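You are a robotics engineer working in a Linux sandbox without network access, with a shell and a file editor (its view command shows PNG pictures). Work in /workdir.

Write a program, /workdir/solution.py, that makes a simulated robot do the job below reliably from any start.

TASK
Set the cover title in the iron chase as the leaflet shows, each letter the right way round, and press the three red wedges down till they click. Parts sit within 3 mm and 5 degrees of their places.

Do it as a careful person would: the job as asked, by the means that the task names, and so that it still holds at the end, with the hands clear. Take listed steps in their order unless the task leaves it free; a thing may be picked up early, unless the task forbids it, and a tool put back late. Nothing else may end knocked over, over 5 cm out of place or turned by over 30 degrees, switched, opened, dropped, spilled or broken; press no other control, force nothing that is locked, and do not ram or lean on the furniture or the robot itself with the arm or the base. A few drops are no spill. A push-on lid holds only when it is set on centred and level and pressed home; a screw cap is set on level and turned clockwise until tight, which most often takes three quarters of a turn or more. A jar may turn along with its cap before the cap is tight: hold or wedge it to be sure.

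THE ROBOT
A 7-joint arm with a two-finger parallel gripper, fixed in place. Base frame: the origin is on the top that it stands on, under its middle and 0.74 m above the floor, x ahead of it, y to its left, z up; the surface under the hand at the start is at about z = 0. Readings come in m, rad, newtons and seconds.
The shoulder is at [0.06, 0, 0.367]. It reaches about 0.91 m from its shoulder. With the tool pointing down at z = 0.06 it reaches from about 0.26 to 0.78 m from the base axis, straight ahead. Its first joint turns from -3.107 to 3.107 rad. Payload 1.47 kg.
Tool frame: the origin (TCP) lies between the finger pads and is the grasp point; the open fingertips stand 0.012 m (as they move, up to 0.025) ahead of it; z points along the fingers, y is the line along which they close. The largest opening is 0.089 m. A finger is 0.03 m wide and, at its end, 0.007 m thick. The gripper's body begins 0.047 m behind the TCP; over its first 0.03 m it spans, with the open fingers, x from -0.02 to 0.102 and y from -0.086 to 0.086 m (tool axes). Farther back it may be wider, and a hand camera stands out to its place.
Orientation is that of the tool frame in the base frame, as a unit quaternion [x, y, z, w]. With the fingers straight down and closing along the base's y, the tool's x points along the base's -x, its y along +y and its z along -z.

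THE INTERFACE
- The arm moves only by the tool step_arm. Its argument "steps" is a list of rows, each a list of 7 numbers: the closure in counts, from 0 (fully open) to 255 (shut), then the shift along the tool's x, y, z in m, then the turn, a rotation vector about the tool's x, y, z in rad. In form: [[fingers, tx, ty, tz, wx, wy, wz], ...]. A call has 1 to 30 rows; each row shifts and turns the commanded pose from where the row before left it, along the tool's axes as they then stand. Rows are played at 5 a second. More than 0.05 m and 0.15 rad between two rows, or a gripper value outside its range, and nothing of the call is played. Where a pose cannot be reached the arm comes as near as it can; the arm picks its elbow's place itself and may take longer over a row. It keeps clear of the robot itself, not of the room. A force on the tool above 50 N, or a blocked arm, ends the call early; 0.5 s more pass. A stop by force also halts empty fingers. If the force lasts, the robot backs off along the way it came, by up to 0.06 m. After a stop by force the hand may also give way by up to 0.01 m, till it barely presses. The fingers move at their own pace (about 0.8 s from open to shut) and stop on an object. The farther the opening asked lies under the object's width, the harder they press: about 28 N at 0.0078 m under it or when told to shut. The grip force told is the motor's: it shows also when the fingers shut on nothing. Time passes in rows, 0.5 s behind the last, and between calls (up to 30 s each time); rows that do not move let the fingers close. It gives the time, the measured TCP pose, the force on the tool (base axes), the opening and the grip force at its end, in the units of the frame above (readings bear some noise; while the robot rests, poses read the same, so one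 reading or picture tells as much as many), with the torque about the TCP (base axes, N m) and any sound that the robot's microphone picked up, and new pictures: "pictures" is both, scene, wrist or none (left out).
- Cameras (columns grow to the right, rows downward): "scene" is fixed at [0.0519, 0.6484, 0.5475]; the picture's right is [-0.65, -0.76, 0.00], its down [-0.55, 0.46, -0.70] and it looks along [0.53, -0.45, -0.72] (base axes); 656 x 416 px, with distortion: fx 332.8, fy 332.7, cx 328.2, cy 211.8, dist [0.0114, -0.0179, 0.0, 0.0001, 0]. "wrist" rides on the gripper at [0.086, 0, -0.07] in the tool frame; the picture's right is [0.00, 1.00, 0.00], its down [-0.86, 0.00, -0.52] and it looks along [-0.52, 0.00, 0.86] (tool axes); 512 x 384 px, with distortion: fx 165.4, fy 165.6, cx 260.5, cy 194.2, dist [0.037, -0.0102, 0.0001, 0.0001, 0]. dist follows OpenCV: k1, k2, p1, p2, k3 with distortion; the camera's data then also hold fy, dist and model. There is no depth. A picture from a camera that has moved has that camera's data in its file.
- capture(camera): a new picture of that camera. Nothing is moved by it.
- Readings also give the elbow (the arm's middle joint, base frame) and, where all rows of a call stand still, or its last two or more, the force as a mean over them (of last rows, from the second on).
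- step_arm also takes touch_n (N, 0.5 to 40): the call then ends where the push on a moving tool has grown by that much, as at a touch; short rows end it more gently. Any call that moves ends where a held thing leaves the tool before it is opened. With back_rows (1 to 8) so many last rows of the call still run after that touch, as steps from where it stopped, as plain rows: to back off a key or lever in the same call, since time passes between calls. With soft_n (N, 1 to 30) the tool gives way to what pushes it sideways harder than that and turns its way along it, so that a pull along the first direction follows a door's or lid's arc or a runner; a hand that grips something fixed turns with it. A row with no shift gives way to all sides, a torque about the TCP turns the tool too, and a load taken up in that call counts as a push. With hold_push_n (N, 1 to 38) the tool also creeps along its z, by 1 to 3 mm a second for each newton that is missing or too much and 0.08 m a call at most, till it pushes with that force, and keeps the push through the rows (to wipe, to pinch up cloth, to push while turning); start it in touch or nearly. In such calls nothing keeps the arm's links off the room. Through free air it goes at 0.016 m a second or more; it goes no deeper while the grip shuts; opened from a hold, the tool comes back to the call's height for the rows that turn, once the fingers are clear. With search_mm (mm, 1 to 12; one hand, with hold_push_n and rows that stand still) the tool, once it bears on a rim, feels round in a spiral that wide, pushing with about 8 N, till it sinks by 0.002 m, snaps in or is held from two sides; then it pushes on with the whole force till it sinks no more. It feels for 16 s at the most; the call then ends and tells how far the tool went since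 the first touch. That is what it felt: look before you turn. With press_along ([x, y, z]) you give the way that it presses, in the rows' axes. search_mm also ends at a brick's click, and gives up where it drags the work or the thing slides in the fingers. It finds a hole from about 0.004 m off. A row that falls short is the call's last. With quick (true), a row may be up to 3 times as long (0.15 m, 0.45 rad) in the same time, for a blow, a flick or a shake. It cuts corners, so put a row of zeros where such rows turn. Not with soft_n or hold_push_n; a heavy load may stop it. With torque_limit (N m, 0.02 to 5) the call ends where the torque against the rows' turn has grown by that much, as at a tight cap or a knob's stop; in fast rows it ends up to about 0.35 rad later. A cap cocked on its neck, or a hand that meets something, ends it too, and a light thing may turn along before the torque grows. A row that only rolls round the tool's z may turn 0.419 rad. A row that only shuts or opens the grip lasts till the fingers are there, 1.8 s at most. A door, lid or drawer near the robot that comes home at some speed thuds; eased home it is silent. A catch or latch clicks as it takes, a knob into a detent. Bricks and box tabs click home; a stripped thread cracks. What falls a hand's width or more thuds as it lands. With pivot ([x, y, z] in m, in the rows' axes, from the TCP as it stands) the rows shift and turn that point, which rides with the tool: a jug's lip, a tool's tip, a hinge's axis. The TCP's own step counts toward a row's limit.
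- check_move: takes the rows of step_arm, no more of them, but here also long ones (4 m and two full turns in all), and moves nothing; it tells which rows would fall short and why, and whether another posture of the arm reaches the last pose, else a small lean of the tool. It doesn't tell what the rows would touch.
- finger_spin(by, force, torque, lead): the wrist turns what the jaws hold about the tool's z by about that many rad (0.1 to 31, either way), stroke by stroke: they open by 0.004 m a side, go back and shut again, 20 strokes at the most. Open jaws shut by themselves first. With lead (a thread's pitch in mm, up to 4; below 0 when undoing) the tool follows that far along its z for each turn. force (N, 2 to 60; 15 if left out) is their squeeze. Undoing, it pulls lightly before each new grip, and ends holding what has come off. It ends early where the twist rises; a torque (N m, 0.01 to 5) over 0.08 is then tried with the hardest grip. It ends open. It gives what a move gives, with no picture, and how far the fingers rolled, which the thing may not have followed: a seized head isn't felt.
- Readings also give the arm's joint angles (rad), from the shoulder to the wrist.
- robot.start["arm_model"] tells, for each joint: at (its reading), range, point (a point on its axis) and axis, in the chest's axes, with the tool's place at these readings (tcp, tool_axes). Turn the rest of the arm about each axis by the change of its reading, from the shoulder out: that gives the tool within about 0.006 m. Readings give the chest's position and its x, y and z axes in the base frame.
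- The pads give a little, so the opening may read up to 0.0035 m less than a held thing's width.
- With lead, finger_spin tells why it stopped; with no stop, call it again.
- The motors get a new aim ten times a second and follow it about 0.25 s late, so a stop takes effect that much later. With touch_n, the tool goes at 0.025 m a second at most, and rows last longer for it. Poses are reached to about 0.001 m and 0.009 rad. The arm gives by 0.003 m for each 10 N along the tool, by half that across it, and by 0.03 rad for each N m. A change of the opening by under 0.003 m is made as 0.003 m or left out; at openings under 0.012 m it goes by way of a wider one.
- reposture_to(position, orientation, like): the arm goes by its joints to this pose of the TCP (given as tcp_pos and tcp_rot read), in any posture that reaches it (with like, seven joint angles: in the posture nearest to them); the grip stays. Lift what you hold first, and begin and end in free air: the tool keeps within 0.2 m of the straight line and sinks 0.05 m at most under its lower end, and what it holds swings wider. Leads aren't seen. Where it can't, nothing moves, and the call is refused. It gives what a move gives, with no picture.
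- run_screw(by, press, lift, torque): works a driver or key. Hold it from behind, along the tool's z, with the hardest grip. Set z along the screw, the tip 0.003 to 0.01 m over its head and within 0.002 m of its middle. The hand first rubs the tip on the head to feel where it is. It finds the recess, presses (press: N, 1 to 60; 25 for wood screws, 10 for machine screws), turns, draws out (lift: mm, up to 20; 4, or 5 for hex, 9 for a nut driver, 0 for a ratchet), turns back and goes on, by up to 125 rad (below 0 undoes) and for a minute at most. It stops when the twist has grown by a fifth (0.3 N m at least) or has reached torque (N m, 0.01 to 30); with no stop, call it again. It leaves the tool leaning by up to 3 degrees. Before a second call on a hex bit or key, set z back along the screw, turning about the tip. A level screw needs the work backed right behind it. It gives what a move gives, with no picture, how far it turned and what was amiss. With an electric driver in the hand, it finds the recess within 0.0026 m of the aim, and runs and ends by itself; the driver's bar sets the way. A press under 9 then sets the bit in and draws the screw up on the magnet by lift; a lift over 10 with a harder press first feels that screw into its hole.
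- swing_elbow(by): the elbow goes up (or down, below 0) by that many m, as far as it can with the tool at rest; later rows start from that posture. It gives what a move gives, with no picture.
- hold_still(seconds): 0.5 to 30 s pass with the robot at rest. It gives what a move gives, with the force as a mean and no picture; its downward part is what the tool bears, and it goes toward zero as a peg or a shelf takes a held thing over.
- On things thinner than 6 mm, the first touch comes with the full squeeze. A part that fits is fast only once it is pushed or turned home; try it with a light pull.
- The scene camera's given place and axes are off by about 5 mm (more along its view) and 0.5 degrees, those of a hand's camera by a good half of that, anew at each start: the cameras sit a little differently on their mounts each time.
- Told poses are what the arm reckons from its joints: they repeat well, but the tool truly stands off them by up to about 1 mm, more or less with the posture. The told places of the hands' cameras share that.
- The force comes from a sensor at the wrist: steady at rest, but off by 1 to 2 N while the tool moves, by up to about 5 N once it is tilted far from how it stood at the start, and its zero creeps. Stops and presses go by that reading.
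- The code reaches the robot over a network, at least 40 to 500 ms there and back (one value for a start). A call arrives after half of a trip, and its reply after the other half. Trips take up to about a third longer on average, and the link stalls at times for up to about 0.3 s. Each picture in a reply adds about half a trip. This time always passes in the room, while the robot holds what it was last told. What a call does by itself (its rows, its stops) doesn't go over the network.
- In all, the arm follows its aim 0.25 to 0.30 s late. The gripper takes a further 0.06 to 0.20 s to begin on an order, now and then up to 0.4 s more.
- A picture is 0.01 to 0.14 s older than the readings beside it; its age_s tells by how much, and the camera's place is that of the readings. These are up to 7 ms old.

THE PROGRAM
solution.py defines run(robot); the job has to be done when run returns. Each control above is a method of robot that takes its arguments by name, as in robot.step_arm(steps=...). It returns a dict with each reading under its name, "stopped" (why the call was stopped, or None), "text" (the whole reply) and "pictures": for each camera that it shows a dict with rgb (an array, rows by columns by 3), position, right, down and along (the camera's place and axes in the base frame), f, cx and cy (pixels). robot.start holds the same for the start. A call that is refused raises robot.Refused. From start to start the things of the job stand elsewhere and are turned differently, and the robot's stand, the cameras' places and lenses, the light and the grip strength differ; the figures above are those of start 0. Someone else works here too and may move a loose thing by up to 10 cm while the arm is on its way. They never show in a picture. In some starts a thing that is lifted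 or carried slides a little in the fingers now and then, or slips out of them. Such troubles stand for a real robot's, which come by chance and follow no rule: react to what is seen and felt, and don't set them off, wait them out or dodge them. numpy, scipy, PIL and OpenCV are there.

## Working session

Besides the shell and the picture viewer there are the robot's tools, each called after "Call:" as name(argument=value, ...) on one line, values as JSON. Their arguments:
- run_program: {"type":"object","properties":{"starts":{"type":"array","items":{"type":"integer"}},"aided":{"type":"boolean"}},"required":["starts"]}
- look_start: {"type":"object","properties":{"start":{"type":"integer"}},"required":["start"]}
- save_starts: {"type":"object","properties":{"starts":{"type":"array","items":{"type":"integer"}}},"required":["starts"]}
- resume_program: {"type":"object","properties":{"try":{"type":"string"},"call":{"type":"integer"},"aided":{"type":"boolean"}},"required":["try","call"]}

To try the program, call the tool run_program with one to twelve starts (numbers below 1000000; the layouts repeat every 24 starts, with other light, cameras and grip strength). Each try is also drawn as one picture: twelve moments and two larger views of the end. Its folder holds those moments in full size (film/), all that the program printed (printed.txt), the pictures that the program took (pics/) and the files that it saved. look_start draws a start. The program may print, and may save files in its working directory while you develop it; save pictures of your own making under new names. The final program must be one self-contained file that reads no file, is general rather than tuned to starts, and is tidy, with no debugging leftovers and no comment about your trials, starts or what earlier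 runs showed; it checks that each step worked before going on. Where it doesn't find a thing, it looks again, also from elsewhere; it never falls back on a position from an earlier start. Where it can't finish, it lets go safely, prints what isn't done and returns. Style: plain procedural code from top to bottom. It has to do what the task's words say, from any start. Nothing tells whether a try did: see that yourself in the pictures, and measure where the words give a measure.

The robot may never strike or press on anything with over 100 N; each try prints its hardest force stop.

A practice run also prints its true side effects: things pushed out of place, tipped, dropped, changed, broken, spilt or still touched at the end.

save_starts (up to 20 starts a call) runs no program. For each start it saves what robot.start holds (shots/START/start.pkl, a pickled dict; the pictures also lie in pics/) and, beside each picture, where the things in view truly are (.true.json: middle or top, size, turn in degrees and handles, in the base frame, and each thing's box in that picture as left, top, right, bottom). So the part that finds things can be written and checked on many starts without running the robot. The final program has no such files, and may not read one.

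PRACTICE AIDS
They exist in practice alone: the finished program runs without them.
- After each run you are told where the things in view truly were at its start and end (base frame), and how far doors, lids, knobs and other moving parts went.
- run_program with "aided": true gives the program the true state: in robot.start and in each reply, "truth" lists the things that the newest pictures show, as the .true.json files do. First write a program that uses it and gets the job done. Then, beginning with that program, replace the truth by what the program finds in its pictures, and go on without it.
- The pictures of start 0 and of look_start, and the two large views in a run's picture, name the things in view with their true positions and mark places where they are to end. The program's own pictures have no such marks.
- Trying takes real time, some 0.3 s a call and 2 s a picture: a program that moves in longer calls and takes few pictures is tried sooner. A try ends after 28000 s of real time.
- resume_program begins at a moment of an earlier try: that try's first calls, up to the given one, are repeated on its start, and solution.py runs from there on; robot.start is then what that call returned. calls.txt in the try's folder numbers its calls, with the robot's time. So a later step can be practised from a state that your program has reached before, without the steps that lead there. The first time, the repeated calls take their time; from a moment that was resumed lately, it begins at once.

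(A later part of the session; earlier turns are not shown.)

```bash
cd /workdir && cat src/35_find* src/40_look*
```

```text
# ---------------------------------------------------------------- finding the bench

def outline_filter(size, yaw, cell, rim):
    """A filter that weighs the inside of a turned rectangle against a rim round it."""
    half = int((np.linalg.norm(size[:2]) / 2 + rim) / cell) + 1
    ticks = np.arange(-half, half + 1) * cell
    over = (np.abs(np.stack(np.meshgrid(ticks, ticks), -1) @ turn((0, 0, yaw))[:2, :2]) - size[:2] / 2).max(-1)
    inside, around = over < 0, (over > 0.3 * rim) & (over < rim)
    return np.float32(inside / inside.sum() - around / around.sum())


def level_prior(z):
    """For a thing that lies flat with its middle at that height."""
    return lambda frame: (np.r_[0, 0, z - frame[2, 3], swing(frame[:3, 2], UP)], np.diag([1e3, 1e3, 1e10, 1e9, 1e9, 1]))


def find_mat(views):
    """The mat is warmer in colour than the table; its y axis points away from the robot."""
    cell = 0.005
    xs, ys = np.meshgrid(np.arange(-0.5, 1.1, cell), np.arange(-1.0, 1.1, cell))
    grid = np.stack([xs, ys, np.full_like(xs, MAT[2])], -1)
    warming = 0
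    for view in views:
        places = pixels(view, grid)
        free = cv2.erode(sample(view.free, places), np.ones((5, 5))) > 0.9
        warming = warming + 4 * slope(blurred(sample(view.chroma.sum(-1), places), 1.0)) * free
    best = (-np.inf, None)
    for yaw in np.radians(np.arange(0, 180, 1.5)):
        score = 0
        for normal, (depth, length) in ((np.exp(1j * yaw), MAT[:2] / 2), (1j * np.exp(1j * yaw), MAT[1::-1] / 2)):
            kernel = np.zeros((201, 201), np.float32)
            for side in (1, -1):
                line = (side * depth + 1j * np.arange(-length, length, cell)) * normal / cell + (100.5 + 100.5j)
                kernel[line.imag.astype(int), line.real.astype(int)] = -side
            step = np.float32(np.clip((warming * normal.conj()).real, -0.4, 0.4))
            score = score + cv2.filter2D(step, -1, kernel, borderType=cv2.BORDER_CONSTANT)
        if score.max() > best[0]:
            best = (score.max(), flat(xs.flat[score.argmax()], ys.flat[score.argmax()], 0, yaw))
    mat = best[1]
    return mat if mat[:2, 1] @ (mat[:2, 3] - SHOULDER) > 0 else mat @ flat(0, 0, 0, np.pi)


def refit_mat(job, views):
    slab = fit(views, form_of("mat", 0.01), shifted(job.mat, MAT[2] / 2 * UP), level_prior(MAT[2] / 2),
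               fixtures(job), spreads=(10, 8, 5, 3, 2, 1))
    job.mat = flat(*slab[:2, 3], 0, yaw_of(slab[:3, 0]))


def find_leaflet(job, views):
    """The leaflet leans back behind the mat; job.leaflet is the middle of its foot."""
    board = pose(axes=turn((LEAFLET_SLOPE, 0, 0))) @ pose((0, LEAFLET[1] / 2, 0))
    frames = np.array([job.mat @ flat(slide, LEAFLET_FOOT, 0, yaw) @ board
                       for slide in (-0.06, -0.03, 0, 0.03, 0.06) for yaw in np.radians(np.arange(-3, 3.1, 1))])
    job.leaflet = search(views, form_of("leaflet", 0.015), frames, 0.018, 0.002)[0][1] @ inverse(board)


# ---------------------------------------------------------------- finding the things on it

def within(frame, size, point):
    return (np.abs(carry(inverse(frame), point)[..., :2]) < size[:2] / 2).all(-1)


def floor_height(job):
    return job.chase[2, 3] + CHASE[2] / 2 - BED[2]


def chase_walls(job):
    """The walls and ribs of the chase, as boxes."""
    wall, middle = (CHASE[0] - BED[0]) / 2, (CHASE + BED) / 4
    boxes = [((side * middle[0], 0, 0), (wall, *CHASE[1:])) for side in (1, -1)]
    boxes += [((0, side * middle[1], 0), (CHASE[0], wall, CHASE[2])) for side in (1, -1)]
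    boxes += [((x, y, 0), (*(RIB if y < -0.05 else RIB[::-1]), CHASE[2])) for x, y in RIBS]
    return [(job.chase @ pose(place), np.array(size)) for place, size in boxes]


def ground(job, point):
    """The height of what a part would stand on there."""
    if job.chase is not None and within(job.chase, CHASE, point):
        return floor_height(job) + (0 if within(job.chase, BED, point) else BED[2])
    return MAT[2] if within(job.mat, MAT, point) else 0.0


def tilt_of(kind, frame):
    """The turn that would lay the part flat."""
    return swing(frame[:3, :3] @ up_of(kind, frame[:3, :3]), UP)


def resting_prior(job, kind, firm):
    """A part mostly lies flat on the ground; unless firm, this counts the less the farther it is seen to be from it."""
    def prior(frame):
        tilt = tilt_of(kind, frame)
        rise = ground(job, frame[:3, 3]) + height_of(kind, frame[:3, :3]) - frame[2, 3]
        level, low = (1e6, 2e7) if firm else (4 / (0.05 ** 2 + tilt @ tilt), 4 / (0.002 ** 2 + rise ** 2))
        return np.r_[0, 0, rise, tilt], np.diag([1e4, 1e4, low, level, level, 10])
    return prior


def lies_flat(job, kind, frame):
    rise = frame[2, 3] - height_of(kind, frame[:3, :3]) - ground(job, frame[:3, 3])
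    return np.linalg.norm(tilt_of(kind, frame)) < 0.02 and abs(rise) < 1.5 * MM


def resting_poses(job, kind, spot, axes, yaws):
    """Ways for a part to rest at the spot: flat on the ground or, at the mat's edge, across it."""
    flats = [turn((0, 0, yaw)) @ axes for yaw in yaws]
    options = [(turned, ground(job, spot)) for turned in flats]
    local = carry(inverse(job.mat), spot)
    for side in (0, 1):
        outward = np.sign(local[side]) * job.mat[:3, side]
        beyond = abs(local[side]) - MAT[side] / 2
        for turned in flats:
            extent = np.abs(outward @ turned) @ size_of(kind) / 2
            if -0.012 < beyond < extent + 0.012:
                tilt = min(0.4, MAT[2] / (extent + np.clip(beyond, 0.3 * extent, extent)))
                options += [(turn(tilt * np.cross(UP, outward)) @ turned, 0.0), (turned, MAT[2] - ground(job, spot))]
    return np.array([pose((*spot[:2], base + height_of(kind, turned)), turned) for turned, base in options])


def sharpness(view, point):
    """Pixels for each square millimetre of the bench at that point."""
    middle, ahead, aside = pixels(view, point + MM * np.array([(0, 0, 0), (1, 0, 0), (0, 1, 0)]))
    return abs(((ahead - middle) * np.conj(aside - middle)).imag)


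def views_on(job, views, point, count):
    """The views that show the point best."""
    ring = point + corners_of((0.03, 0.03, 0.01))
    worth = [sharpness(view, point) * (sample(view.free, pixels(view, ring))
                                       * ~hidden(ring, eye_of(view)[:3, 3], fixtures(job))).mean() ** 2
             for view in views]
    return [views[i] for i in np.argsort(worth)[::-1][:count] if worth[i] > max(0.06, 0.1 * max(worth))]


def cue_maps(job, views, middle, size):
    """The bench from above: redness and yellowness as against the mat's, and where corners are."""
    xs, ys = np.meshgrid(*(np.arange(-half, half, CELL) for half in np.asarray(size) / 2))
    grid = carry(pose((*middle[:2], 0.02), job.mat[:3, :3]), np.stack([xs, ys, 0 * xs], -1))
    total, weight = np.zeros(xs.shape + (3,), np.float32), np.zeros(xs.shape, np.float32)
    for view in views:
        places, eye = pixels(view, grid), eye_of(view)[:3, 3]
        free = sample(view.free, places) > 0.9
        free[free] = ~hidden(eye + (grid[free] - eye) * eye[2] / (eye[2] - 0.02), eye, fixtures(job))
        edges = sample(view.edges, places) * free
        edges *= np.abs(edges) ** 3
        corners = blurred(np.abs(edges), 3.5) - np.abs(blurred(edges, 3.5))
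        share = np.float32(free * (eye[2] - 0.02) ** 2 / np.linalg.norm(grid - eye, axis=-1) ** 4)
        total += share[..., None] * np.dstack([sample(view.chroma, places) - job.tint, corners])
        weight += share
    red, yellow, corners = cv2.split(total / (weight[..., None] + 1))
    return Record(grid=grid, red=red, yellow=yellow, corners=corners, weight=weight)


def tint_of(job, views):
    """The mat's colour, which the other colours are measured against."""
    points = carry(job.mat, list(product(np.linspace(-0.42, 0.42, 40), np.linspace(-0.14, 0.14, 14), [MAT[2]])))
    return np.median(np.concatenate([sample(view.chroma, pixels(view, points))[sample(view.free, pixels(view, points)) > 0.9]
                                     for view in views]), axis=0)


def hue_of(job, views, kind, frame, boxes):
    """A part's redness and yellowness."""
    core = carry(frame, lattice(-0.35 * size_of(kind), 0.35 * size_of(kind), 0.004))
    colours = [[job.tint]]
    for view in views:
        places = pixels(view, core)
        shown = (sample(view.free, places) > 0.9) & ~hidden(core, eye_of(view)[:3, 3], boxes)
        colours.append(sample(view.chroma, places)[shown])
    return np.median(np.concatenate(colours), axis=0) - job.tint


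def peaks(maps, cue, size, least):
    """Spots and turns at which a rectangle of that size stands out in the cue, the clearest first."""
    yaws = np.arange(0, np.pi, 0.01 / max(size)) if size[0] != size[1] else [0.0]
    scores = np.array([cv2.filter2D(np.float32(cue), -1, outline_filter(np.array(size), yaw, CELL, 0.012)) for yaw in yaws])
    best = scores.max(0)
    rows, columns = np.nonzero((best == cv2.dilate(best, np.ones((9, 9)))) & (best > least))
    across = yaw_of(maps.grid[0, 1] - maps.grid[0, 0])
    return [(maps.grid[row, column], across + yaws[scores[:, row, column].argmax()])
            for row, column in sorted(zip(rows, columns), key=lambda cell: -best[cell])]


def find_chase(job, views):
    """The chase is a grey rectangle, and its red ribs tell which way round it lies."""
    maps = cue_maps(job, views, job.mat[:3, 3], MAT[:2] + 0.2)
    grey = np.clip(-maps.yellow, 0, 0.2) * within(job.mat, MAT, maps.grid)
    spot, yaw = peaks(maps, grey, CHASE[:2], 0.0)[0]
    frames = np.array([flat(*spot[:2], CHASE_LEVEL, yaw + quarter + swerve)
                       for quarter in (0, np.pi / 2) for swerve in np.arange(-0.3, 0.31, 0.03)])
    views = views_on(job, views, spot, 4)
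    frame = search(views, form_of("chase", 0.008), frames, 0.045, 0.003)[0][1]
    frame = fit(views, form_of("chase", 0.004), frame, level_prior(CHASE_LEVEL), spreads=(3, 2, 1.2))
    ribs = np.c_[RIBS, np.zeros(len(RIBS))]
    return max((frame, frame @ flat(0, 0, 0, np.pi)),
               key=lambda option: sum(sample(blurred(view.chroma[..., 0], 2), pixels(view, carry(option, ribs))).sum()
                                      for view in views))


def box_of(thing):
    return thing.frame, size_of(thing.kind)


def appraise(job, views, kind, frame, others, loose=False):
    """Fit a part of that kind from that pose, and weigh the evidence for it."""
    form = form_of(kind, 0.003 if kind in BARS else 0.002)
    boxes = [box_of(thing) for thing in others if distance(thing.frame, frame) < 0.16] + fixtures(job)[:1]
    if distance(job.chase, frame) < 0.2:
        boxes += chase_walls(job)
    firm = lies_flat(job, kind, frame) and not loose
    frame = fit(views, form, frame, resting_prior(job, kind, firm), boxes, spreads=(1.5, 1.0, 0.7, 0.5))
    match, seen = support(views, form, frame, boxes)
    read = legibility(views, kind, frame) if kind in LETTERS else 0.0
    hue, ranges = hue_of(job, views, kind, frame, boxes), np.array(HUES.get(kind, HUES["block"]))
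    off_colour = np.abs(hue - np.clip(hue, *ranges.T)).max()
    merit = (match - 0.3) * seen * (1 + max(read, 0) ** 2) * (1 if firm else 0.9)
    return Record(kind=kind, frame=frame, match=match, seen=seen, read=read, off_colour=off_colour, merit=merit,
                  real=match > 0.45 and seen > 12 and off_colour < 0.15, examined=False)


def candidates(job, views, options, spot, yaws, reach, others):
    """The parts that could explain the spot, out of the options (kind and way of lying); the best first."""
    trials = []
    for kind, axes in options:
        frames = resting_poses(job, kind, spot, axes, yaws)
        form = form_of(kind, 0.007 if kind in BARS else 0.004)
        trials += [(score, kind, frame) for score, frame in search(views[:3], form, frames, reach, 0.002)[:3]]
    trials.sort(key=lambda trial: -trial[0])
    found = [appraise(job, views, kind, frame, others) for _, kind, frame in trials[:8]]
    found.sort(key=lambda thing: -thing.merit)
    found += [appraise(job, views, thing.kind, thing.frame, others, loose=True) for thing in found[:2]]
    return sorted((thing for thing in found if thing.real), key=lambda thing: -thing.merit)


def recognise(job, views, options, spot, yaws, reach):
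    """The best of the candidates that has its kind's colour and is none of the known parts, or None."""
    return next((thing for thing in candidates(job, views, options, spot, yaws, reach, job.things)
                 if thing.off_colour == 0 and thing.match > 0.5
                 and not any(overlap(thing, other) for other in job.things)), None)


def overlap(thing, other):
    core = size_of(thing.kind) / 2 - 0.003
    return gap_to_box(carry(thing.frame, lattice(-core, core, 0.006)), *box_of(other)).min() < -MM


def lying(kinds):
    return [(kind, axes) for kind in kinds for axes in ways_to_lie(kind)[:1 if kind in BARS else None]]


def upright(kinds):
    return [(kind, np.eye(3)) for kind in kinds]


def unaccounted(job, kinds):
    """Those of the kinds of which a part has not been found."""
    return [kind for kind in kinds if sum(thing.kind == kind for thing in job.things) < STOCK.count(kind)]


def scan(job, views, middle, size, thorough=True):
    """Add the parts in that patch of the bench that are not known yet; if thorough, also blocks that can't be read."""
    maps = cue_maps(job, views, middle, size)

    def free(points, berth):
        room = np.full(points.shape[:-1], 1.0)
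        for frame, sides in [box_of(thing) for thing in job.things] + chase_walls(job):
            room = np.minimum(room, gap_to_box(points * (1, 1, 0) + frame[2, 3] * UP, frame, sides))
        return room > berth

    def try_spots(cue, footprint, least, options, legible=-1.0):
        for spot, yaw in peaks(maps, cue, footprint, least):
            kinds = [kind for kind, _ in options()]
            near = views_on(job, views, spot, 4)
            if kinds and near and free(spot, 0.003 if kinds[0] not in LETTERS else 0.008):
                yaws = yaw + np.arange(-0.08, 0.09, 0.04) if kinds[0] in BARS else np.arange(0, 2 * np.pi, np.pi / 12)
                thing = recognise(job, near, options(), spot, yaws, 0.01)
                if thing and thing.read > legible:
                    job.things.append(thing)

    def any_way(kinds):
        return lambda: upright(kinds) + lying(kinds) if unaccounted(job, kinds) else []

    try_spots(np.clip(maps.red - maps.yellow - 0.45, 0, 0.3), (0.034, 0.019), 0.12, any_way(WEDGES))
    try_spots(np.clip(maps.yellow - maps.red - 0.15, 0, 0.2), (0.098, 0.016), 0.05, any_way(["side bar"]))
    try_spots(np.clip(maps.red, 0, 0.25), (0.129, 0.014), 0.06, any_way(["long bar", "thin strip"]))
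    wooden = maps.corners * (maps.yellow > -0.2)
    try_spots(wooden, (0.022, 0.022), 0.03, lambda: upright(LETTERS) if unaccounted(job, LETTERS) else [], LEGIBLE)
    if thorough and unaccounted(job, LETTERS):
        try_spots(wooden * free(maps.grid, 0.006), (0.022, 0.022), 0.02,
                  lambda: upright(unaccounted(job, LETTERS)) + lying(unaccounted(job, LETTERS)))


# ---------------------------------------------------------------- keeping track of the bench

def photograph(job, target, height, ahead, heading=None, firm=0.02):
    travel(job, viewpoint(job, target, height, ahead, heading, firm), WIDE, picture=True)
    return job.reply


def photographs(job, stations):
    """Pictures from those of the stations that the hand can get to."""
    replies = []
    for station in stations:
        try:
            replies.append(photograph(job, *station))
        except Trouble:
            rise(job)
    return replies


def look(job, stations):
    return [view_of(job, reply) for reply in photographs(job, stations)]


def others_than(job, thing):
    return [other for other in job.things if other is not thing]


def forget(job, thing):
    job.things = others_than(job, thing)


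def in_chase(job, thing):
    return thing is not job.held and within(job.chase, CHASE, thing.frame[:3, 3])


def move_chase(job, frame):
    """Note where the chase is; what lies in it goes along."""
    for thing in job.things:
        if in_chase(job, thing):
            thing.frame = frame @ inverse(job.chase) @ thing.frame
    job.chase = frame


def chase_match(job, views, frame):
    """Fit the chase from that pose; give the pose and how well the pictures bear it out."""
    boxes = [(frame @ inverse(job.chase) @ thing.frame if in_chase(job, thing) else thing.frame, size_of(thing.kind))
             for thing in job.things if thing is job.held or distance(thing.frame, frame) < 0.2] + fixtures(job)
    form = form_of("chase", 0.003)
    frame = fit(views, form, frame, level_prior(CHASE_LEVEL), boxes + chase_walls(Record(chase=frame))[:4])
    return frame, support(views, form, frame, boxes + chase_walls(Record(chase=frame))[:4])[0]


def follow_chase(job, views):
    """Bring the chase's place up to date, even if it has been shifted."""
    frame, match = chase_match(job, views, job.chase)
    for reach, step, swerves in ((0.02, 0.002, np.arange(-0.15, 0.16, 0.03)), (0.12, 0.003, np.arange(-0.8, 0.81, 0.04))):
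        if match < CHASE_MATCH:
            frames = np.array([job.chase @ flat(0, 0, 0, swerve) for swerve in swerves])
            guess = search(views[:2], form_of("chase", 0.012), frames, reach, step)[0][1]
            frame, match = max((frame, match), chase_match(job, views, guess), key=lambda result: result[1])
    if match < CHASE_MATCH:
        raise Trouble("the chase is not to be seen")
    move_chase(job, frame)


def shows(job, view, thing):
    """Whether the picture has the part from near by and from well above."""
    eye, middle = eye_of(view)[:3, 3], thing.frame[:3, 3]
    points = carry(thing.frame, lattice(-size_of(thing.kind) / 2, size_of(thing.kind) / 2, 0.015))
    share = (sample(view.free, pixels(view, points)) * ~hidden(points, eye, fixtures(job))).mean()
    return np.linalg.norm(eye - middle) < min(0.26, (eye - middle)[2] / 0.6) and share > (0.7 if thing.kind in BARS else 0.95)


def seek_again(job, views, thing, reach):
    """The part as the pictures show it near its last pose, or None."""
    spot, level = thing.frame[:3, 3], turn(tilt_of(thing.kind, thing.frame)) @ thing.frame[:3, :3]
    others = others_than(job, thing)
    found = [appraise(job, views, thing.kind, thing.frame, others),
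             *candidates(job, views, [(thing.kind, level)], spot, np.arange(-0.2, 0.21, 0.05), reach, others)]
    return max((one for one in found if one.real), key=lambda one: one.merit, default=None)


def review(job, views, middle, size, thorough=False, left_out=None):
    """Check the loose parts against new pictures, and look in that patch for those that are missing."""
    for thing in [thing for thing in others_than(job, left_out) if not is_placed(job, thing)]:
        near = views_on(job, [view for view in views if shows(job, view, thing)], thing.frame[:3, 3], 4)
        if near:
            again = appraise(job, near, thing.kind, thing.frame, others_than(job, thing))
            again = again if again.real and again.match > 0.55 else seek_again(job, near, thing, 0.008)
            if again is None or thing.read > LEGIBLE and again.read < 0.3:
                forget(job, thing)
            elif lies_flat(job, thing.kind, thing.frame):
                thing.frame = again.frame
    if unaccounted(job, STOCK):
        scan(job, views, middle, size, thorough)


def read_form(job, views):
    """Measure the chase and the parts that have been set in it; tell for each slot in view whether its part showed."""
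    follow_chase(job, views)
    shown = []
    for slot in job.slots:
        thing = part_in(job, slot)
        if thing is None and not (slot.begun and unaccounted(job, [slot.kind])):
            continue
        expected = thing or Record(kind=slot.kind, frame=job.chase @ slot.place)
        near = views_on(job, [view for view in views if shows(job, view, expected)], expected.frame[:3, 3], 3)
        if near:
            found = seek_again(job, near, expected, 0.004 if slot.kind not in LETTERS else 0.014)
            good = found is not None and (found.read > 0.5 or slot.kind not in LETTERS)
            if good and thing is not None:
                thing.frame = found.frame
            elif good:
                job.things.append(found)
            shown.append((slot, good))
    return shown


def identify(job, thing):
    """Read a block that does not show its face upwards, from all sides."""
    spot = thing.frame[:3, 3]
    views = look(job, [(spot, 0.14, -0.02, bearing(spot) + swerve, 0.2) for swerve in (-2.3, -0.8, 0.8, 2.3)])
    forget(job, thing)
    options = upright(LETTERS) + lying(unaccounted(job, LETTERS))
    found = recognise(job, views, options, spot, np.arange(0, 2 * np.pi, np.pi / 12), 0.008)
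    if found and (found.read > 0.5 or found.frame[2, 2] < -0.85):
        found.examined = True
        job.things.append(found)


def identify_all(job):
    for thing in list(job.things):
        if thing.kind in LETTERS and thing.read < LEGIBLE and not thing.examined and not is_placed(job, thing):
            identify(job, thing)


def sweep(job):
    """Pictures of the whole mat, from close enough to read the letters."""
    spots = [carry(job.mat, (along, across * (-1) ** i, 0.025))
             for i, along in enumerate((-0.42, -0.25, -0.08, 0.08, 0.25, 0.42)) for across in (0.09, -0.09)]
    spots = min(spots, spots[::-1], key=lambda order: np.linalg.norm(order[0] - job.aim[:3, 3]))
    return photographs(job, [(spot, 0.22, 0.05, bearing(spot)) for spot in spots])


def calibrate(job, replies):
    """Find how the camera sits on the hand: seen from all sides, the chase has to show in one place."""
    spot = job.chase[:3, 3]
    replies = replies + photographs(job, [(spot, 0.17, 0.05, bearing(spot) + swerve, 0.2) for swerve in (-2.1, 0, 2.1)])
    views = [view_of(job, reply) for reply in replies
             if np.linalg.norm(reply["pictures"]["wrist"]["position"][:2] - spot[:2]) < 0.22]
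    job.chase = fit(views, form_of("chase", 0.004), job.chase, level_prior(CHASE_LEVEL), fixtures(job),
                    spreads=(4, 3, 2, 2, 1.2, 1.2, 0.7, 0.7, 0.5, 0.5), mount=job.mount)
    return replies, all(chase_match(job, [view], job.chase)[1] > CHASE_MATCH for view in views[-3:])


def survey(job):
    """Find the mat, the leaflet, the chase and the parts."""
    scene = view_of(job, job.robot.start, "scene")
    job.mat = find_mat([scene])
    find_leaflet(job, [scene])
    unfold(job)
    for _ in range(3):
        job.chase, job.mount = None, np.eye(4)
        replies = sweep(job)
        views = [view_of(job, reply) for reply in replies]
        refit_mat(job, views)
        job.tint = tint_of(job, views)
        job.chase = find_chase(job, views)
        replies, sure = calibrate(job, replies)
        if sure:
            views = [view_of(job, reply) for reply in replies]
            refit_mat(job, views)
            find_leaflet(job, views)
            scan(job, views, job.mat[:3, 3], MAT[:2] + 0.24)
            identify_all(job)
            return
    raise Trouble("the chase was not found")


def look_round(job, spot):
    """Look at the surroundings of a spot from two sides."""
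    spot = np.r_[spot[:2], 0.02]
    views = look(job, [(spot, 0.19, 0.07), (spot, 0.19, 0.03, bearing(spot) + 1.0)])
    if views and distance(pose(spot), job.chase) < 0.15:
        for slot, good in read_form(job, views):
            if not good and distance(pose(spot), job.chase @ slot.place) < 0.04:
                forget(job, part_in(job, slot))
    review(job, views, spot, (0.4, 0.4), thorough=True)
    identify_all(job)


def look_at_form(job):
    """Pictures of the chase's four quarters."""
    return look(job, [(carry(job.chase, (x, y, 0.01)), 0.17, 0.07) for x, y in product((-0.04, 0.04), (0.025, -0.025))])


def survey_again(job):
    views = [view_of(job, reply) for reply in sweep(job)]
    try:
        follow_chase(job, views_on(job, views, job.chase[:3, 3], 4))
    except Trouble:
        move_chase(job, find_chase(job, views))
    views += look_at_form(job)
    read_form(job, views[-4:])
    review(job, views, job.mat[:3, 3], MAT[:2] + 0.4, thorough=True)
    identify_all(job)
```

```bash
cd /workdir && cat src/45_grips*
```

```text
# ---------------------------------------------------------------- the places in the chase

def slot_for(kind, place, aside, across, depth, offset=0.0, pushes=(LEFTWARDS, UPWARDS), yaw=0.0, snug=False):
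    """Where a part belongs, how far aside it is set down, how it is held for that and which ways it is pushed."""
    place = flat(*place, CHASE[2] / 2 - BED[2] + size_of(kind)[2] / 2, yaw)
    return Record(kind=kind, place=place, entry=shifted(place, MM * np.r_[aside, 0]), across=across, depth=depth * MM,
                  offset=offset * MM, pushes=pushes, snug=snug, tries=0, begun=False, presses=0, clicked=False)


def lay_out():
    """The slots in the leaflet's order. Parts go in with room for the fingers and are then pushed home."""
    left, top = -BED[0] / 2, BED[1] / 2
    slots, y = [], top
    for bar, line in zip(("long bar", "thin strip"), LINES):
        length, width, _ = size_of(bar)
        slots.append(slot_for(bar, (left + length / 2, y - width / 2), (3, -18), 1, 11, snug=True))
        x, y = left, y - width - BLOCK_LENGTH * MM
        for letter in line:
            width, length, _ = size_of(letter)
            slots.append(slot_for(letter, (x + width / 2, y + length / 2), (4, -10.5), 1, 11.5,
                                  (FINGER_WIDTH - width) / 2 / MM + 1.5, snug=True))
            x += width
    length, width, _ = size_of("long bar")
    slots.append(slot_for("long bar", (left + length / 2, y - width / 2), (30, -6), 1, 11.5, 51.5))
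    x, y = left + length, y - width
    length, width, _ = size_of("side bar")
    slots.append(slot_for("side bar", (x + width / 2, top - length / 2), (5, -16.5), 1, 6.5, -50, (UPWARDS, LEFTWARDS),
                          np.pi / 2))
    for first, second in (RIBS[:2], RIBS[2:4]):
        slots.append(slot_for("short wedge", ((first[0] + second[0]) / 2, (y - top) / 2), (0, -0.5), 0, 7.5, -8.5, ()))
    slots.append(slot_for("long wedge", ((x + width - left) / 2, (RIBS[4][1] + RIBS[5][1]) / 2), (0.5, 0), 0, 7.5, -8.5,
                          (), np.pi / 2))
    return slots


def miss_of(job, thing, slot):
    """How far a part is off the slot: along the chase's axes, and by what angle."""
    frame = inverse(job.chase) @ thing.frame
    angle = min(np.linalg.norm(turn_vector(frame[:3, :3] @ same @ slot.place[:3, :3].T)) for same in likenesses(thing.kind))
    return frame[:3, 3] - slot.place[:3, 3], angle


def part_in(job, slot):
    """The part that stands in the slot or where it can be pushed into it from, or None."""
    aside = np.abs(slot.entry[:3, 3] - slot.place[:3, 3])
    reach = np.maximum(aside + 0.006, 0.018) if slot.pushes else aside + 0.004
    for thing in job.things:
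        if thing.kind == slot.kind and thing is not job.held:
            (x, y, z), angle = miss_of(job, thing, slot)
            if -0.004 < x < reach[0] and -reach[1] < y < 0.004 and abs(z) < 0.004 and angle < 0.35:
                return thing
    return None


def is_placed(job, thing):
    return in_chase(job, thing) and any(thing is part_in(job, slot) for slot in job.slots if slot.kind == thing.kind)


def outline_in_chase(job, thing):
    return carry(inverse(job.chase) @ thing.frame, hull_of(thing.kind))


def is_backed(job, thing, way):
    """Whether another part stands behind it, which a push that way has to go through."""
    across, own = np.cross(UP, way), outline_in_chase(job, thing)
    for other in others_than(job, thing):
        corners = outline_in_chase(job, other)
        shared = min((own @ across).max(), (corners @ across).max()) - max((own @ across).min(), (corners @ across).min())
        if in_chase(job, other) and shared > 0.005 and -0.004 < (own @ way).min() - (corners @ way).max() < 0.02:
            return True
    return False


def way_to_go(job, thing, slot, way):
    """How far the hindmost corner of a part is from home."""
    return (carry(slot.place, hull_of(thing.kind)) @ way).min() - (outline_in_chase(job, thing) @ way).min()


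def push_due(job, thing, slot):
    """The way in which a part in its slot still has to be pushed, or None."""
    for way in slot.pushes:
        slack = 0.003 if way is UPWARDS and thing.kind in LETTERS else 0.0022
        if way_to_go(job, thing, slot, way) > slack and not is_backed(job, thing, way):
            return way
    return None


# ---------------------------------------------------------------- choosing grips

def way_in(job, thing, hold):
    """How the open hand gets to that grip on the part, and back with it; None if it can't."""
    size = size_of(thing.kind)
    tool, width = thing.frame @ hold, np.abs(hold[:3, 1]) @ size
    if clearance(job, tool, width, obstacles(job, thing)) < 1.5 * MM or posture(job.model, tool) is None:
        return None
    boxes, load = obstacles(job), carry(inverse(hold), lattice(-size / 2, size / 2, 0.01))
    height = max(CARRY_HEIGHT, carry(thing.frame, hull_of(thing.kind))[:, 2].max() + 0.052)
    outward = turn((0, 0, bearing(tool[:3, 3])))[:, 0]
    for spare, out, draw in product((0.014, 0.008), (UP - tool[:3, 1] * tool[2, 1], -tool[:3, 2]), (0, 0.04, 0.08)):
        path = [shifted(tool, back * out) for back in (0, 0.01, 0.02, 0.03)]
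        path.append(shifted(path[-1], draw * outward))
        path.append(shifted(path[-1], max(0, height - path[-1][2, 3]) * UP))
        if all(clearance(job, frame, width + spare, boxes) > 2 * MM for frame in path) \
                and clearance(job, path[-1], width, (), load) > 0.005 and posture(job.model, path[-1]) is not None:
            return Record(hold=hold, width=width, opening=width + spare, tool=tool, hover=path[-1],
                          back=[leg(path[3], step=0.006, rest=0), leg(path[4], step=0.01, rest=0), leg(path[5], step=0.015)])
    return None


def hover_over(tool):
    return shifted(tool, max(0.03, CARRY_HEIGHT - tool[2, 3]) * UP)


def setting_grip(job, thing, slot):
    """A grip with which the part can go straight into the slot, or None."""
    size, options = size_of(thing.kind), []
    for less, same, sign in product((0, 0.003), likenesses(thing.kind), (1, -1)):
        if (thing.frame[:3, :3] @ same)[2, 2] < 0.85 or less > slot.depth / 3:
            continue
        closing = sign * np.eye(3)[slot.across]
        seat = pose(slot.offset * np.eye(3)[1 - slot.across] + (size[2] / 2 - slot.depth + less + tip_length(size[slot.across])) * UP,
                    np.c_[np.cross(UP, closing), closing, -UP])
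        goal = job.chase @ slot.entry @ seat
        ends = [posture(job.model, frame) for frame in (thing.frame @ pose(axes=same) @ seat, goal, hover_over(goal))]
        if all(angles is not None for angles in ends) and clearance(job, goal, size[slot.across]) > 2 * MM:
            options.append((less, max(abs(angles[6]) for angles in ends), same, seat))
    for _, _, same, seat in sorted(options, key=lambda option: option[:2]):
        grip = way_in(job, thing, pose(axes=same) @ seat)
        if grip:
            grip.same = same
            return grip
    return None


def turns_left(kind, up):
    """How often a part that has this direction up must be turned over in the hand to be upright."""
    if max((same @ up)[2] for same in likenesses(kind)) > 0.9:
        return 0
    across = np.abs(np.cross(up, UP))
    return 1 if across.max() > 0.5 and across @ size_of(kind) < 0.06 else 2


def pad_points(kind, across):
    """Points on the faces of a part that the pads press on, and the area that each stands for."""
    low, high = -size_of(kind) / 2, size_of(kind) / 2
    if across != 2 and kind in LETTERS:
        high[2] -= RELIEF
    if across != 2 and kind in WEDGES:
        low[2] = high[2] - WEDGE_SHOULDER
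    ticks = [[0.0] if axis == across else np.arange(low[axis] + MM, high[axis], 2 * MM) for axis in range(3)]
    return np.array(list(product(*ticks))), (2 * MM) ** 2


def squared(hold):
    """A grip as it is once the pads have centred the part and squared it up."""
    closing = np.round(hold[:3, 1])
    hold = pose(axes=turn(swing(hold[:3, 1], closing))) @ hold
    return shifted(hold, -closing * (closing @ hold[:3, 3]))


def holds_with(thing, across, tool, axes, laid):
    """The grips with those tool axes that stay off the ground, now and when the part is laid down, and their costs.

    The part has the axes once it is gripped, and is then turned by laid."""
    width, corners = size_of(thing.kind)[across], hull_of(thing.kind) @ thing.frame[:3, :3].T
    along = np.cross(tool[:, 1], UP) / np.linalg.norm(np.cross(tool[:, 1], UP))
    rising = np.cross(along, tool[:, 1])
    tips = corners_of((FINGER_WIDTH, width + 2 * FINGER_THICKNESS + 0.01, 1e-6)) @ tool.T
    body = (hand_points(0.03)[1] - tip_length(width) * UP) @ tool.T
    spare = height_of(thing.kind, laid @ axes) + min((tips @ laid[2]).min(), (body @ laid[2]).min() - 0.004)
    pads, cell = pad_points(thing.kind, across)
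    for gap, slide in product((0.003, 0.006, 0.0095), np.linspace(-1, 1, 17) * ((corners @ along).max() + 0.008)):
        lift = max(corners[:, 2].min() + gap, corners[:, 2].max() - 0.024) - tips[:, 2].min()
        tip = slide * along + lift / rising[2] * rising
        low = spare + tip @ laid[2]
        x, _, z = ((pads @ axes.T - tip) @ tool).T
        area = cell * ((np.abs(x) < FINGER_WIDTH / 2) & (z < 0) & (z > -0.03)).sum()
        if low > 0.002 and area > 25 * MM ** 2:
            hold = pose(axes=thing.frame[:3, :3].T) @ pose(tip - tip_length(width) * tool[:, 2], tool)
            yield hold, 1e-4 / area + 8 * abs(slide) + 0.001 / min(gap, low)


def turning_grips(thing):
    """Grips on a part, each with the way up in which it can put the part down again; the best first."""
    kind, grips = thing.kind, []
    now = up_of(kind, thing.frame[:3, :3])
    for across, sign, lean, roll, up in product(range(3), (1, -1), np.radians(np.arange(-60, 61, 15)),
                                                (0, 0.33, -0.33), ups_of(kind)):
        if size_of(kind)[across] > 0.06 or max(abs(now[across]), abs(up[across])) > 0.1 or now @ up < (0.9 if roll else -0.5) \
                or turns_left(kind, up) > turns_left(kind, now):
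            continue
        axes = turn(roll * np.cross(thing.frame[:3, across], UP)) @ thing.frame[:3, :3]
        closing = sign * axes[:, across]
        fingers = turn(lean * closing) @ turn(swing(closing * (1, 1, 0), closing)) @ -UP
        laid = turn(swing(axes @ up, UP))
        slant = np.arccos(np.clip(-laid[2] @ fingers, -1, 1))
        if slant < 1.1:
            grips += [Record(left=turns_left(kind, up), cost=cost + 0.3 * (abs(lean) + slant) + 2 * abs(roll), hold=hold,
                             axes=laid @ axes, family=(across, sign, lean, roll, *up))
                      for hold, cost in holds_with(thing, across, np.c_[np.cross(closing, fingers), closing, fingers], axes, laid)]
    return sorted(grips, key=lambda grip: (grip.left, grip.cost))


def free_spots(job, thing):
    """Roomy spots on the mat where the arm is at its ease, the best first."""
    points = carry(job.mat, list(product(np.arange(-0.39, 0.4, 0.015), np.arange(-0.12, 0.11, 0.015), [0.015])))
    boxes = [box_of(other) for other in others_than(job, thing)] + [(job.chase, CHASE)]
    room = np.min([gap_to_box(points, frame, size) for frame, size in boxes], axis=0)
    worth = np.minimum(room, 0.045 + size_of(thing.kind).max() / 2) \
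        - 0.2 * np.abs(np.linalg.norm(points[:, :2] - SHOULDER, axis=1) - 0.47) \
        - 0.1 * np.abs(carry(inverse(job.mat), points)[:, 1] + 0.02) \
        - 0.05 * np.linalg.norm(points - thing.frame[:3, 3], axis=1)
    spots = []
    for point in points[np.argsort(-worth)]:
        if len(spots) < 6 and all(np.linalg.norm(point - spot) > 0.05 for spot in spots):
            spots.append(point)
    return spots


def can_go_on(job, thing, slot):
    """Whether the part, lying so, can be set in the slot or be turned nearer to upright."""
    left = turns_left(thing.kind, up_of(thing.kind, thing.frame[:3, :3]))
    if left == 0:
        return setting_grip(job, thing, slot) is not None
    onward = {grip.family: grip for grip in turning_grips(thing)[::-1] if grip.left < left}
    return any(way_in(job, thing, grip.hold) for grip in onward.values())


def putting_place(job, thing, hold, axes, slot):
    """Where on the mat the part, held so, can be put down with those axes or turned from them; None if nowhere."""
    size = size_of(thing.kind)
    heading = heading_and_lean(pose(axes=axes) @ hold)[0] - bearing(thing.frame[:3, 3])
    swerves = sorted(np.arange(0, 2 * np.pi, np.pi / 6), key=lambda swerve: abs(wrap(swerve)) + abs(wrap(heading + swerve)))
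    for spot, swerve in product(free_spots(job, thing), swerves):
        turned = turn((0, 0, swerve + bearing(spot) - bearing(thing.frame[:3, 3]))) @ axes
        put = Record(kind=thing.kind, frame=pose((*spot[:2], MAT[2] + height_of(thing.kind, turned)), turned))
        then = Record(**{**vars(job), "things": others_than(job, thing) + [put], "held": None})
        outline = carry(put.frame, lattice(-size / 2, size / 2, 0.008))
        if within(job.mat, MAT - 0.02, outline).all() and not within(job.chase, CHASE, outline).any() \
                and room_round(outline + 0.008 * UP, np.zeros(len(outline)), obstacles(then, put)[1:]) > 0.0135:
            grip = way_in(then, put, hold)
            if grip and (slot is None or can_go_on(then, put, slot)):
                return grip
    return None


def staging_grip(job, thing, slot):
    """A grip with which the part can be put down at a handier place, upright if it can be, or None."""
    tried = set()
    for option in turning_grips(thing):
        grip = option.family not in tried and way_in(job, thing, option.hold)
        if grip:
            tried.add(option.family)
            grip.put = putting_place(job, thing, squared(option.hold), option.axes, slot)
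            if grip.put:
                return grip
    return None


def push_poses(job, thing, slot, way):
    """The opening, and the tool's poses from and to which the fingers' edges push the part home."""
    ahead = job.chase[:3, :3] @ way
    corners, across = carry(thing.frame, hull_of(thing.kind)), np.cross(UP, ahead)
    home = (carry(job.chase @ slot.place, hull_of(thing.kind)) @ ahead).min() + 0.002
    opening, options = 0.05 if np.ptp(corners @ across) > 0.08 else 0.0, []
    for height, gap, aside, sign in product((0.004, 0.014), (0.003, 0.0015), (0, 0.002, -0.002, 0.005, -0.005), (1, -1)):
        axes = tool_axes(yaw_of(sign * ahead))
        middle = thing.frame[:3, 3] + aside * across
        middle[2] = floor_height(job) + height + tip_length(opening)
        start, end = (pose(middle + (face - FINGER_WIDTH / 2 - middle @ ahead) * ahead, axes)
                      for face in ((corners @ ahead).min() - gap, home))
        end = shifted(end, 0.0005 * job.chase[:3, :3] @ (way - LEFTWARDS - UPWARDS))
        if abs(wrap(bearing(middle) - yaw_of(axes[:, 0]))) < WRIST_TURN:
            room = min(gap, 0.002, *(clearance(job, tool, opening, obstacles(job, thing))
                                     for tool in (start, shifted(start, 0.001 * ahead))))
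            cost = -room - 0.1 * gap + 0.03 * height + 0.1 * abs(aside) \
                + 1e-4 * abs(wrap(yaw_of(axes[:, 0]) - yaw_of(job.aim[:3, 0])))
            options.append((cost, room, start, end))
    for _, room, start, end in sorted(options, key=lambda option: option[0]):
        if room > 0.5 * MM and clearance(job, end, opening) > 0 and posture(job.model, start) is not None:
            return opening, start, end
    raise Trouble(f"there is no room to push {name_of(thing.kind)}")
```

```bash
cd /workdir && cat src/50_hand* src/60_run*
```

```text
# ---------------------------------------------------------------- handling the parts

def name_of(kind):
    return "a flower block" if kind == "*" else f"the letter {kind}" if kind in LETTERS else f"the {kind}"


def refresh(job, views, thing):
    """Measure a part anew in the pictures; it has to show in the last of them."""
    found = seek_again(job, views, thing, 0.03 if thing.kind in BARS else 0.008)
    if found and thing.kind in LETTERS and found.frame[2, 2] > 0.85:
        readings = [(legibility(views, kind, found.frame @ flat(0, 0, 0, yaw)), kind, yaw)
                    for kind in LETTERS for yaw in (0, np.pi)]
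        read, kind, yaw = max(readings)
        if read > found.read + 0.02:
            found = appraise(job, views, kind, found.frame @ flat(0, 0, 0, yaw), others_than(job, thing))
    if not found or not appraise(job, views[-1:], found.kind, found.frame, others_than(job, thing)).real:
        job.doubt = thing.frame[:3, 3]
        forget(job, thing)
        raise Trouble(f"{name_of(thing.kind)} is not where it was")
    kind, thing.kind, thing.frame = thing.kind, found.kind, found.frame
    if kind != found.kind:
        raise Trouble(f"{name_of(kind)} was misread")


def inspect(job, thing):
    """Look at a part and its neighbours from above."""
    top = np.r_[thing.frame[:2, 3], carry(thing.frame, hull_of(thing.kind))[:, 2].max()]
    views = look(job, [(top, top[2] + (0.15 if thing.kind in BARS else 0.12), 0.085)])
    if not views:
        raise Trouble(f"{name_of(thing.kind)} can't be looked at")
    if distance(thing.frame, job.chase) < 0.14:
        follow_chase(job, views)
    refresh(job, views, thing)
    review(job, views, top, (0.3, 0.3), left_out=thing)
    return views


def check_hold(job):
    """Raise if the part is no longer between the fingers."""
    width = np.abs(job.hold[:3, 1]) @ size_of(job.held.kind)
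    if not width - 0.0045 < job.reply["opening"] < width + 0.004:
        raise Trouble(f"{name_of(job.held.kind)} is not in the grip as it should be")


def pick(job, thing, views, choose):
    """Take the part with the grip that choose() gives, after a last look from over it."""
    grip = choose()
    for _ in range(3):
        if grip is None:
            break
        travel(job, grip.hover, grip.opening, picture=True)
        views = views[:1] + [view_of(job, job.reply)]
        refresh(job, views, thing)
        again = way_in(job, thing, grip.hold)
        if again and distance(again.hover, grip.hover) < 0.008:
            vars(grip).update(vars(again))
            take(job, thing, grip)
            return grip
        grip = choose()
    raise Trouble(f"there is no way to grip {name_of(thing.kind)}")


def take(job, thing, grip):
    job.doubt = thing.frame[:3, 3]
    legs = [leg(piece.goal, grip.opening, 0.005, rest=0) for piece in grip.back[1::-1]] + [leg(grip.tool, step=0.003)]
    if move(job, legs, touch=5):
        move(job, grip.back)
        raise Trouble(f"the fingers met something beside {name_of(thing.kind)}")
    set_fingers(job, 0.0)
    job.held, job.hold = thing, squared(inverse(thing.frame) @ job.tool)
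    try:
        check_hold(job)
    except Trouble:
        job.held = None
        set_fingers(job, max(grip.opening, job.reply["opening"] + 0.008))
        move(job, grip.back)
        raise
    move(job, grip.back)
    check_hold(job)


def held_prior(tool, expected):
    """A part may slide and swivel between the pads, but not across them."""
    axes = block_diag(tool[:3, :3], tool[:3, :3])
    firmness = axes @ np.diag([1e6, 1e8, 1e6, 1e5, 2e3, 1e5]) @ axes.T
    return lambda frame: (np.r_[expected[:3, 3] - frame[:3, 3], turn_vector(expected[:3, :3] @ frame[:3, :3].T)], firmness)


def measure_hold(job, view):
    """See how the part sits in the fingers."""
    kind, tool = job.held.kind, job.tool
    form, pad = form_of(kind, 0.002), pose(tip_length(job.reply["opening"]) * UP - 0.006 * UP)
    guesses = [tool @ pad @ pose((x, 0, z), turn((0, swivel, 0))) @ inverse(pad) @ inverse(job.hold)
               for x, z, swivel in product(np.arange(-0.009, 0.0091, 0.003), np.arange(-0.003, 0.0091, 0.003),
                                           np.arange(-0.3, 0.31, 0.1))]
    results = []
    for guess in [job.held.frame] + [frame for _, frame in search([view], form, np.array(guesses), 0, MM)[:4]]:
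        frame = fit([view], form, guess, held_prior(tool, guess), spreads=(1.5, 1.0, 0.7, 0.5))
        match, seen = support([view], form, frame)
        results.append(((match - 0.3) * seen * (0.8 if results else 1), frame))
    job.held.frame = max(results, key=lambda result: result[0])[1]
    job.hold = inverse(job.held.frame) @ tool


def lower(job, goal):
    """Bring the held part down till it bears, and tell how far above the goal that is."""
    over = shifted(goal, min(0.026, job.aim[2, 3] - goal[2, 3]) * UP)
    move(job, [leg(over, step=0.005), leg(shifted(goal, 0.003 * UP), step=0.003, rest=0),
               leg(shifted(goal, -0.003 * UP), step=0.0008, rest=0)], touch=3.5)
    check_hold(job)
    return job.tool[2, 3] - goal[2, 3]


def let_go(job, opening):
    thing, job.held = job.held, None
    level = turn(tilt_of(thing.kind, thing.frame)) @ thing.frame[:3, :3]
    thing.frame = pose((*thing.frame[:2, 3], ground(job, thing.frame[:3, 3]) + height_of(thing.kind, level)), level)
    set_fingers(job, opening)


def put_down(job, place):
    """Put the held part on the mat, at the place that was planned for it."""
    frame = place.tool @ inverse(place.hold)
    travel(job, place.hover, picture=True)
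    check_hold(job)
    measure_hold(job, view_of(job, job.reply))
    put = Record(kind=job.held.kind, frame=frame)
    place = way_in(Record(**{**vars(job), "things": job.things + [put]}), put, job.hold) or place
    job.doubt = frame[:3, 3]
    if lower(job, place.tool) > 0.008:
        raise Trouble(f"{name_of(put.kind)} met something on the way down")
    let_go(job, place.opening)
    move(job, place.back)


def stage(job, thing, views, slot):
    """Move a part to a free spot, turning it nearer to upright on the way."""
    put_down(job, pick(job, thing, views, lambda: staging_grip(job, thing, slot)).put)


def set_in(job, thing, views, slot):
    """Carry a part to its slot and set it down there."""
    same = pose(axes=pick(job, thing, views, lambda: setting_grip(job, thing, slot)).same)
    thing.frame, job.hold = thing.frame @ same, inverse(same) @ job.hold
    for _ in range(3):
        travel(job, hover_over(job.chase @ slot.entry @ job.hold), picture=True)
        check_hold(job)
        view = view_of(job, job.reply)
        measure_hold(job, view)
        follow_chase(job, [view])
        goal = job.chase @ slot.entry @ job.hold
        if distance(goal, job.aim) > 0.008:
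            continue
        job.doubt, slot.begun = goal[:3, 3], True
        if lower(job, goal) < 0.005:
            if slot.snug:
                ahead = job.chase[:3, :3] @ LEFTWARDS
                move(job, [leg(shifted(job.aim, 0.0025 * ahead), step=0.001, rest=0),
                           leg(shifted(job.aim, 0.006 * ahead), step=0.0006)], touch=2.2)
                move(job, [leg(shifted(job.aim, -0.001 * ahead), step=0.0005)])
            let_go(job, max(size_of(thing.kind)[slot.across] + 0.003, 0.0125))
            rise(job)
            return
        rise(job)
    raise Trouble(f"{name_of(thing.kind)} does not go into its place")


def push(job, thing, slot, way):
    """Slide a part home with the edges of the fingers."""
    opening, start, end = push_poses(job, thing, slot, way)
    travel(job, hover_over(start), opening)
    job.doubt = start[:3, 3]
    if move(job, [leg(shifted(start, 0.018 * UP), step=0.005), leg(start, step=0.003)], touch=4):
        raise Trouble(f"the fingers met something behind {name_of(thing.kind)}")
    ahead = job.chase[:3, :3] @ way
    near = shifted(end, -min(0.0045, distance(start, end)) * ahead)
    move(job, [leg(near, step=0.002, rest=0), leg(end, step=0.0006)], touch=2.5)
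    face = job.tool[:3, 3] @ ahead + FINGER_WIDTH / 2
    thing.frame = shifted(thing.frame, max(0, face - (carry(thing.frame, hull_of(thing.kind)) @ ahead).min()) * ahead)
    clear = shifted(job.aim, -min(0.004, distance(start, job.aim)) * ahead)
    move(job, [leg(clear, step=0.001, rest=2), leg(hover_over(clear), step=0.008)])


def look_at_slot(job, slot):
    """See that the part stands in its slot, and where its neighbours are."""
    job.doubt = (job.chase @ slot.place)[:3, 3]
    views = look(job, [(job.doubt, 0.15, 0.075)])
    if not views or not any(good for one, good in read_form(job, views) if one is slot):
        raise Trouble(f"{name_of(slot.kind)} does not show in its place")


def set_down_here(job):
    """Lower whatever the hand holds till it bears, and let go of it."""
    job.doubt = job.held.frame[:3, 3]
    forget(job, job.held)
    tips = carry(job.aim, hand_points(round(job.reply["opening"], 3))[0])
    move(job, [leg(shifted(job.aim, -tips[:, 2].min() * UP), step=0.002)], touch=3)
    job.held = None
    set_fingers(job, job.reply["opening"] + 0.01)
    rise(job)


def press(job, thing, slot):
    """Press a wedge down with the shut fingers till it clicks."""
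    top = carry(thing.frame, size_of(thing.kind) / 2 * UP)
    headings = yaw_of((job.chase @ slot.place)[:3, 0]) + np.array([0, np.pi, np.pi / 2, -np.pi / 2])
    tools = [pose(top + tip_length(0) * UP, tool_axes(heading)) for heading in headings]
    tool = next((tool for tool in tools if posture(job.model, tool) is not None and clearance(job, tool, 0) > 2 * MM), None)
    if tool is None:
        raise Trouble(f"{name_of(thing.kind)} can't be reached")
    travel(job, hover_over(tool), 0.0)
    job.doubt, clicks = top, job.clicks
    slot.presses += 1
    move(job, [leg(shifted(tool, 0.008 * UP), step=0.005), leg(shifted(tool, -0.002 * UP), step=0.001)], touch=3)
    for force in (20, 38):
        if job.clicks == clicks:
            reply = job.robot.step_arm(steps=[[255, 0, 0, 0, 0, 0, 0]] * 15, hold_push_n=force, pictures="none")
            take_reply(job, reply, shifted(tool_pose(reply), -0.3 * MM * force * UP))
    slot.clicked = job.clicks > clicks
    move(job, [leg(hover_over(tool), step=0.005)])


# ---------------------------------------------------------------- the job

def begin(robot):
    start, arm = robot.start, robot.start["arm_model"]
    axis = np.array(arm["axis"])
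    model = Record(chest=np.array(start["chest position"]), axis=axis / np.linalg.norm(axis, axis=1)[:, None],
                   point=np.array(arm["point"]), at=np.array(arm["at"]), limits=np.array(arm["range"]).T,
                   tool=pose(arm["tcp"], Rotation.from_matrix(np.array(arm["tool_axes"]).T).as_matrix()))
    return Record(robot=robot, model=model, reply=start, tool=tool_pose(start), aim=tool_pose(start), opening=WIDE,
                  mount=np.eye(4), mat=None, leaflet=None, tint=None, chase=None, things=[], slots=lay_out(),
                  held=None, hold=None, doubt=None, clicks=0)


def is_set(job, slot):
    thing = part_in(job, slot)
    return thing is not None and push_due(job, thing, slot) is None


def loose_part(job, slot):
    """The handiest part of the slot's kind that is not in a slot of its own."""
    parts = [thing for thing in job.things if thing.kind == slot.kind and not is_placed(job, thing)]
    return min(parts, key=lambda thing: distance(thing.frame, job.chase), default=None)


def stray_part(job):
    """A part that lies in the chase but in no slot, or None."""
    return next((thing for thing in job.things if in_chase(job, thing) and not is_placed(job, thing)), None)


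def advance(job, slot):
    """Take the next step towards filling the slot."""
    thing = part_in(job, slot)
    if thing is not None and stray_part(job) is None:
        push(job, thing, slot, push_due(job, thing, slot))
        look_at_slot(job, slot)
        return
    thing = stray_part(job) or loose_part(job, slot)
    if thing is None:
        survey_again(job)
        return
    views = inspect(job, thing)
    if thing.kind != slot.kind or part_in(job, slot) is not None:
        stage(job, thing, views, None)
    elif setting_grip(job, thing, slot) is None:
        stage(job, thing, views, slot)
    else:
        clicks = job.clicks
        set_in(job, thing, views, slot)
        slot.clicked = job.clicks > clicks
        for way in slot.pushes:
            if way_to_go(job, thing, slot, way) > 0.003:
                push(job, thing, slot, way)
        look_at_slot(job, slot)


def free_hand(job):
    """After trouble: put down what is still held, and note where a lost part may lie."""
    take_reply(job, job.robot.hold_still(seconds=0.5), job.aim)
    if job.held is not None and job.reply["opening"] < 0.003:
        job.doubt = job.held.frame[:3, 3]
        forget(job, job.held)
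        job.held = None
    rise(job)
    if job.held is not None:
        level = turn(tilt_of(job.held.kind, job.held.frame)) @ job.held.frame[:3, :3]
        place = putting_place(job, job.held, job.hold, level, None)
        if place is not None:
            travel(job, place.hover)
        set_down_here(job)


def recover(job):
    """Free the hand and look at the place where something went wrong."""
    for _ in range(4):
        try:
            free_hand(job)
            if job.doubt is not None:
                look_round(job, job.doubt)
            break
        except Trouble:
            continue
    job.doubt = None
    if job.held is not None:
        raise Trouble("the hand can't be freed")


def set_form(job):
    """Fill the slots in their order, look the form over, and only then put the wedges in and press them."""
    checked = False
    while True:
        slot = next((slot for slot in job.slots if not is_set(job, slot)), None)
        wedge = next((slot for slot in job.slots if slot.kind in WEDGES and not slot.clicked and slot.presses < 3), None)
        due = slot or wedge
        if due is None:
            return
        due.tries += 1
        if due.tries > 14:
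            raise Trouble(f"{name_of(due.kind)} could not be got into its place")
        job.doubt = None
        try:
            if due.kind in WEDGES and not checked:
                read_form(job, look_at_form(job))
                checked = True
            elif slot:
                advance(job, slot)
            else:
                press(job, part_in(job, wedge), wedge)
        except Trouble:
            recover(job)


def faults(job):
    """What is not as the leaflet shows it, by a last look at the chase."""
    shown = [slot for slot, good in read_form(job, look_at_form(job)) if good]
    for slot in job.slots:
        thing = part_in(job, slot)
        if thing is None or not any(slot is one for one in shown):
            yield f"{name_of(slot.kind)} is not seen in its place"
            continue
        miss, angle = miss_of(job, thing, slot)
        if np.linalg.norm(miss) > 0.003 or angle > np.radians(5):
            yield f"{name_of(slot.kind)} is off by {np.linalg.norm(miss) / MM:.1f} mm and {np.degrees(angle):.0f} degrees"
        if slot.kind in WEDGES and not slot.clicked:
            yield f"{name_of(slot.kind)} has not clicked"


def withdraw(job):
    """End with the hand empty and well above the bench."""
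    if job.held is not None:
        set_down_here(job)
    rise(job)
    travel(job, viewpoint(job, job.mat[:3, 3], 0.32, 0.05), WIDE)


def run(robot):
    job = begin(robot)
    try:
        survey(job)
        set_form(job)
    except Trouble as trouble:
        print(f"Stopped: {trouble}.")
    try:
        withdraw(job)
        undone = list(faults(job)) if job.chase is not None else ["no part is set"]
        print(f"Not done: {'; '.join(undone)}." if undone else "The title is set and the wedges have clicked.")
        withdraw(job)
    except Trouble as trouble:
        print(f"The result could not be checked: {trouble}.")
```

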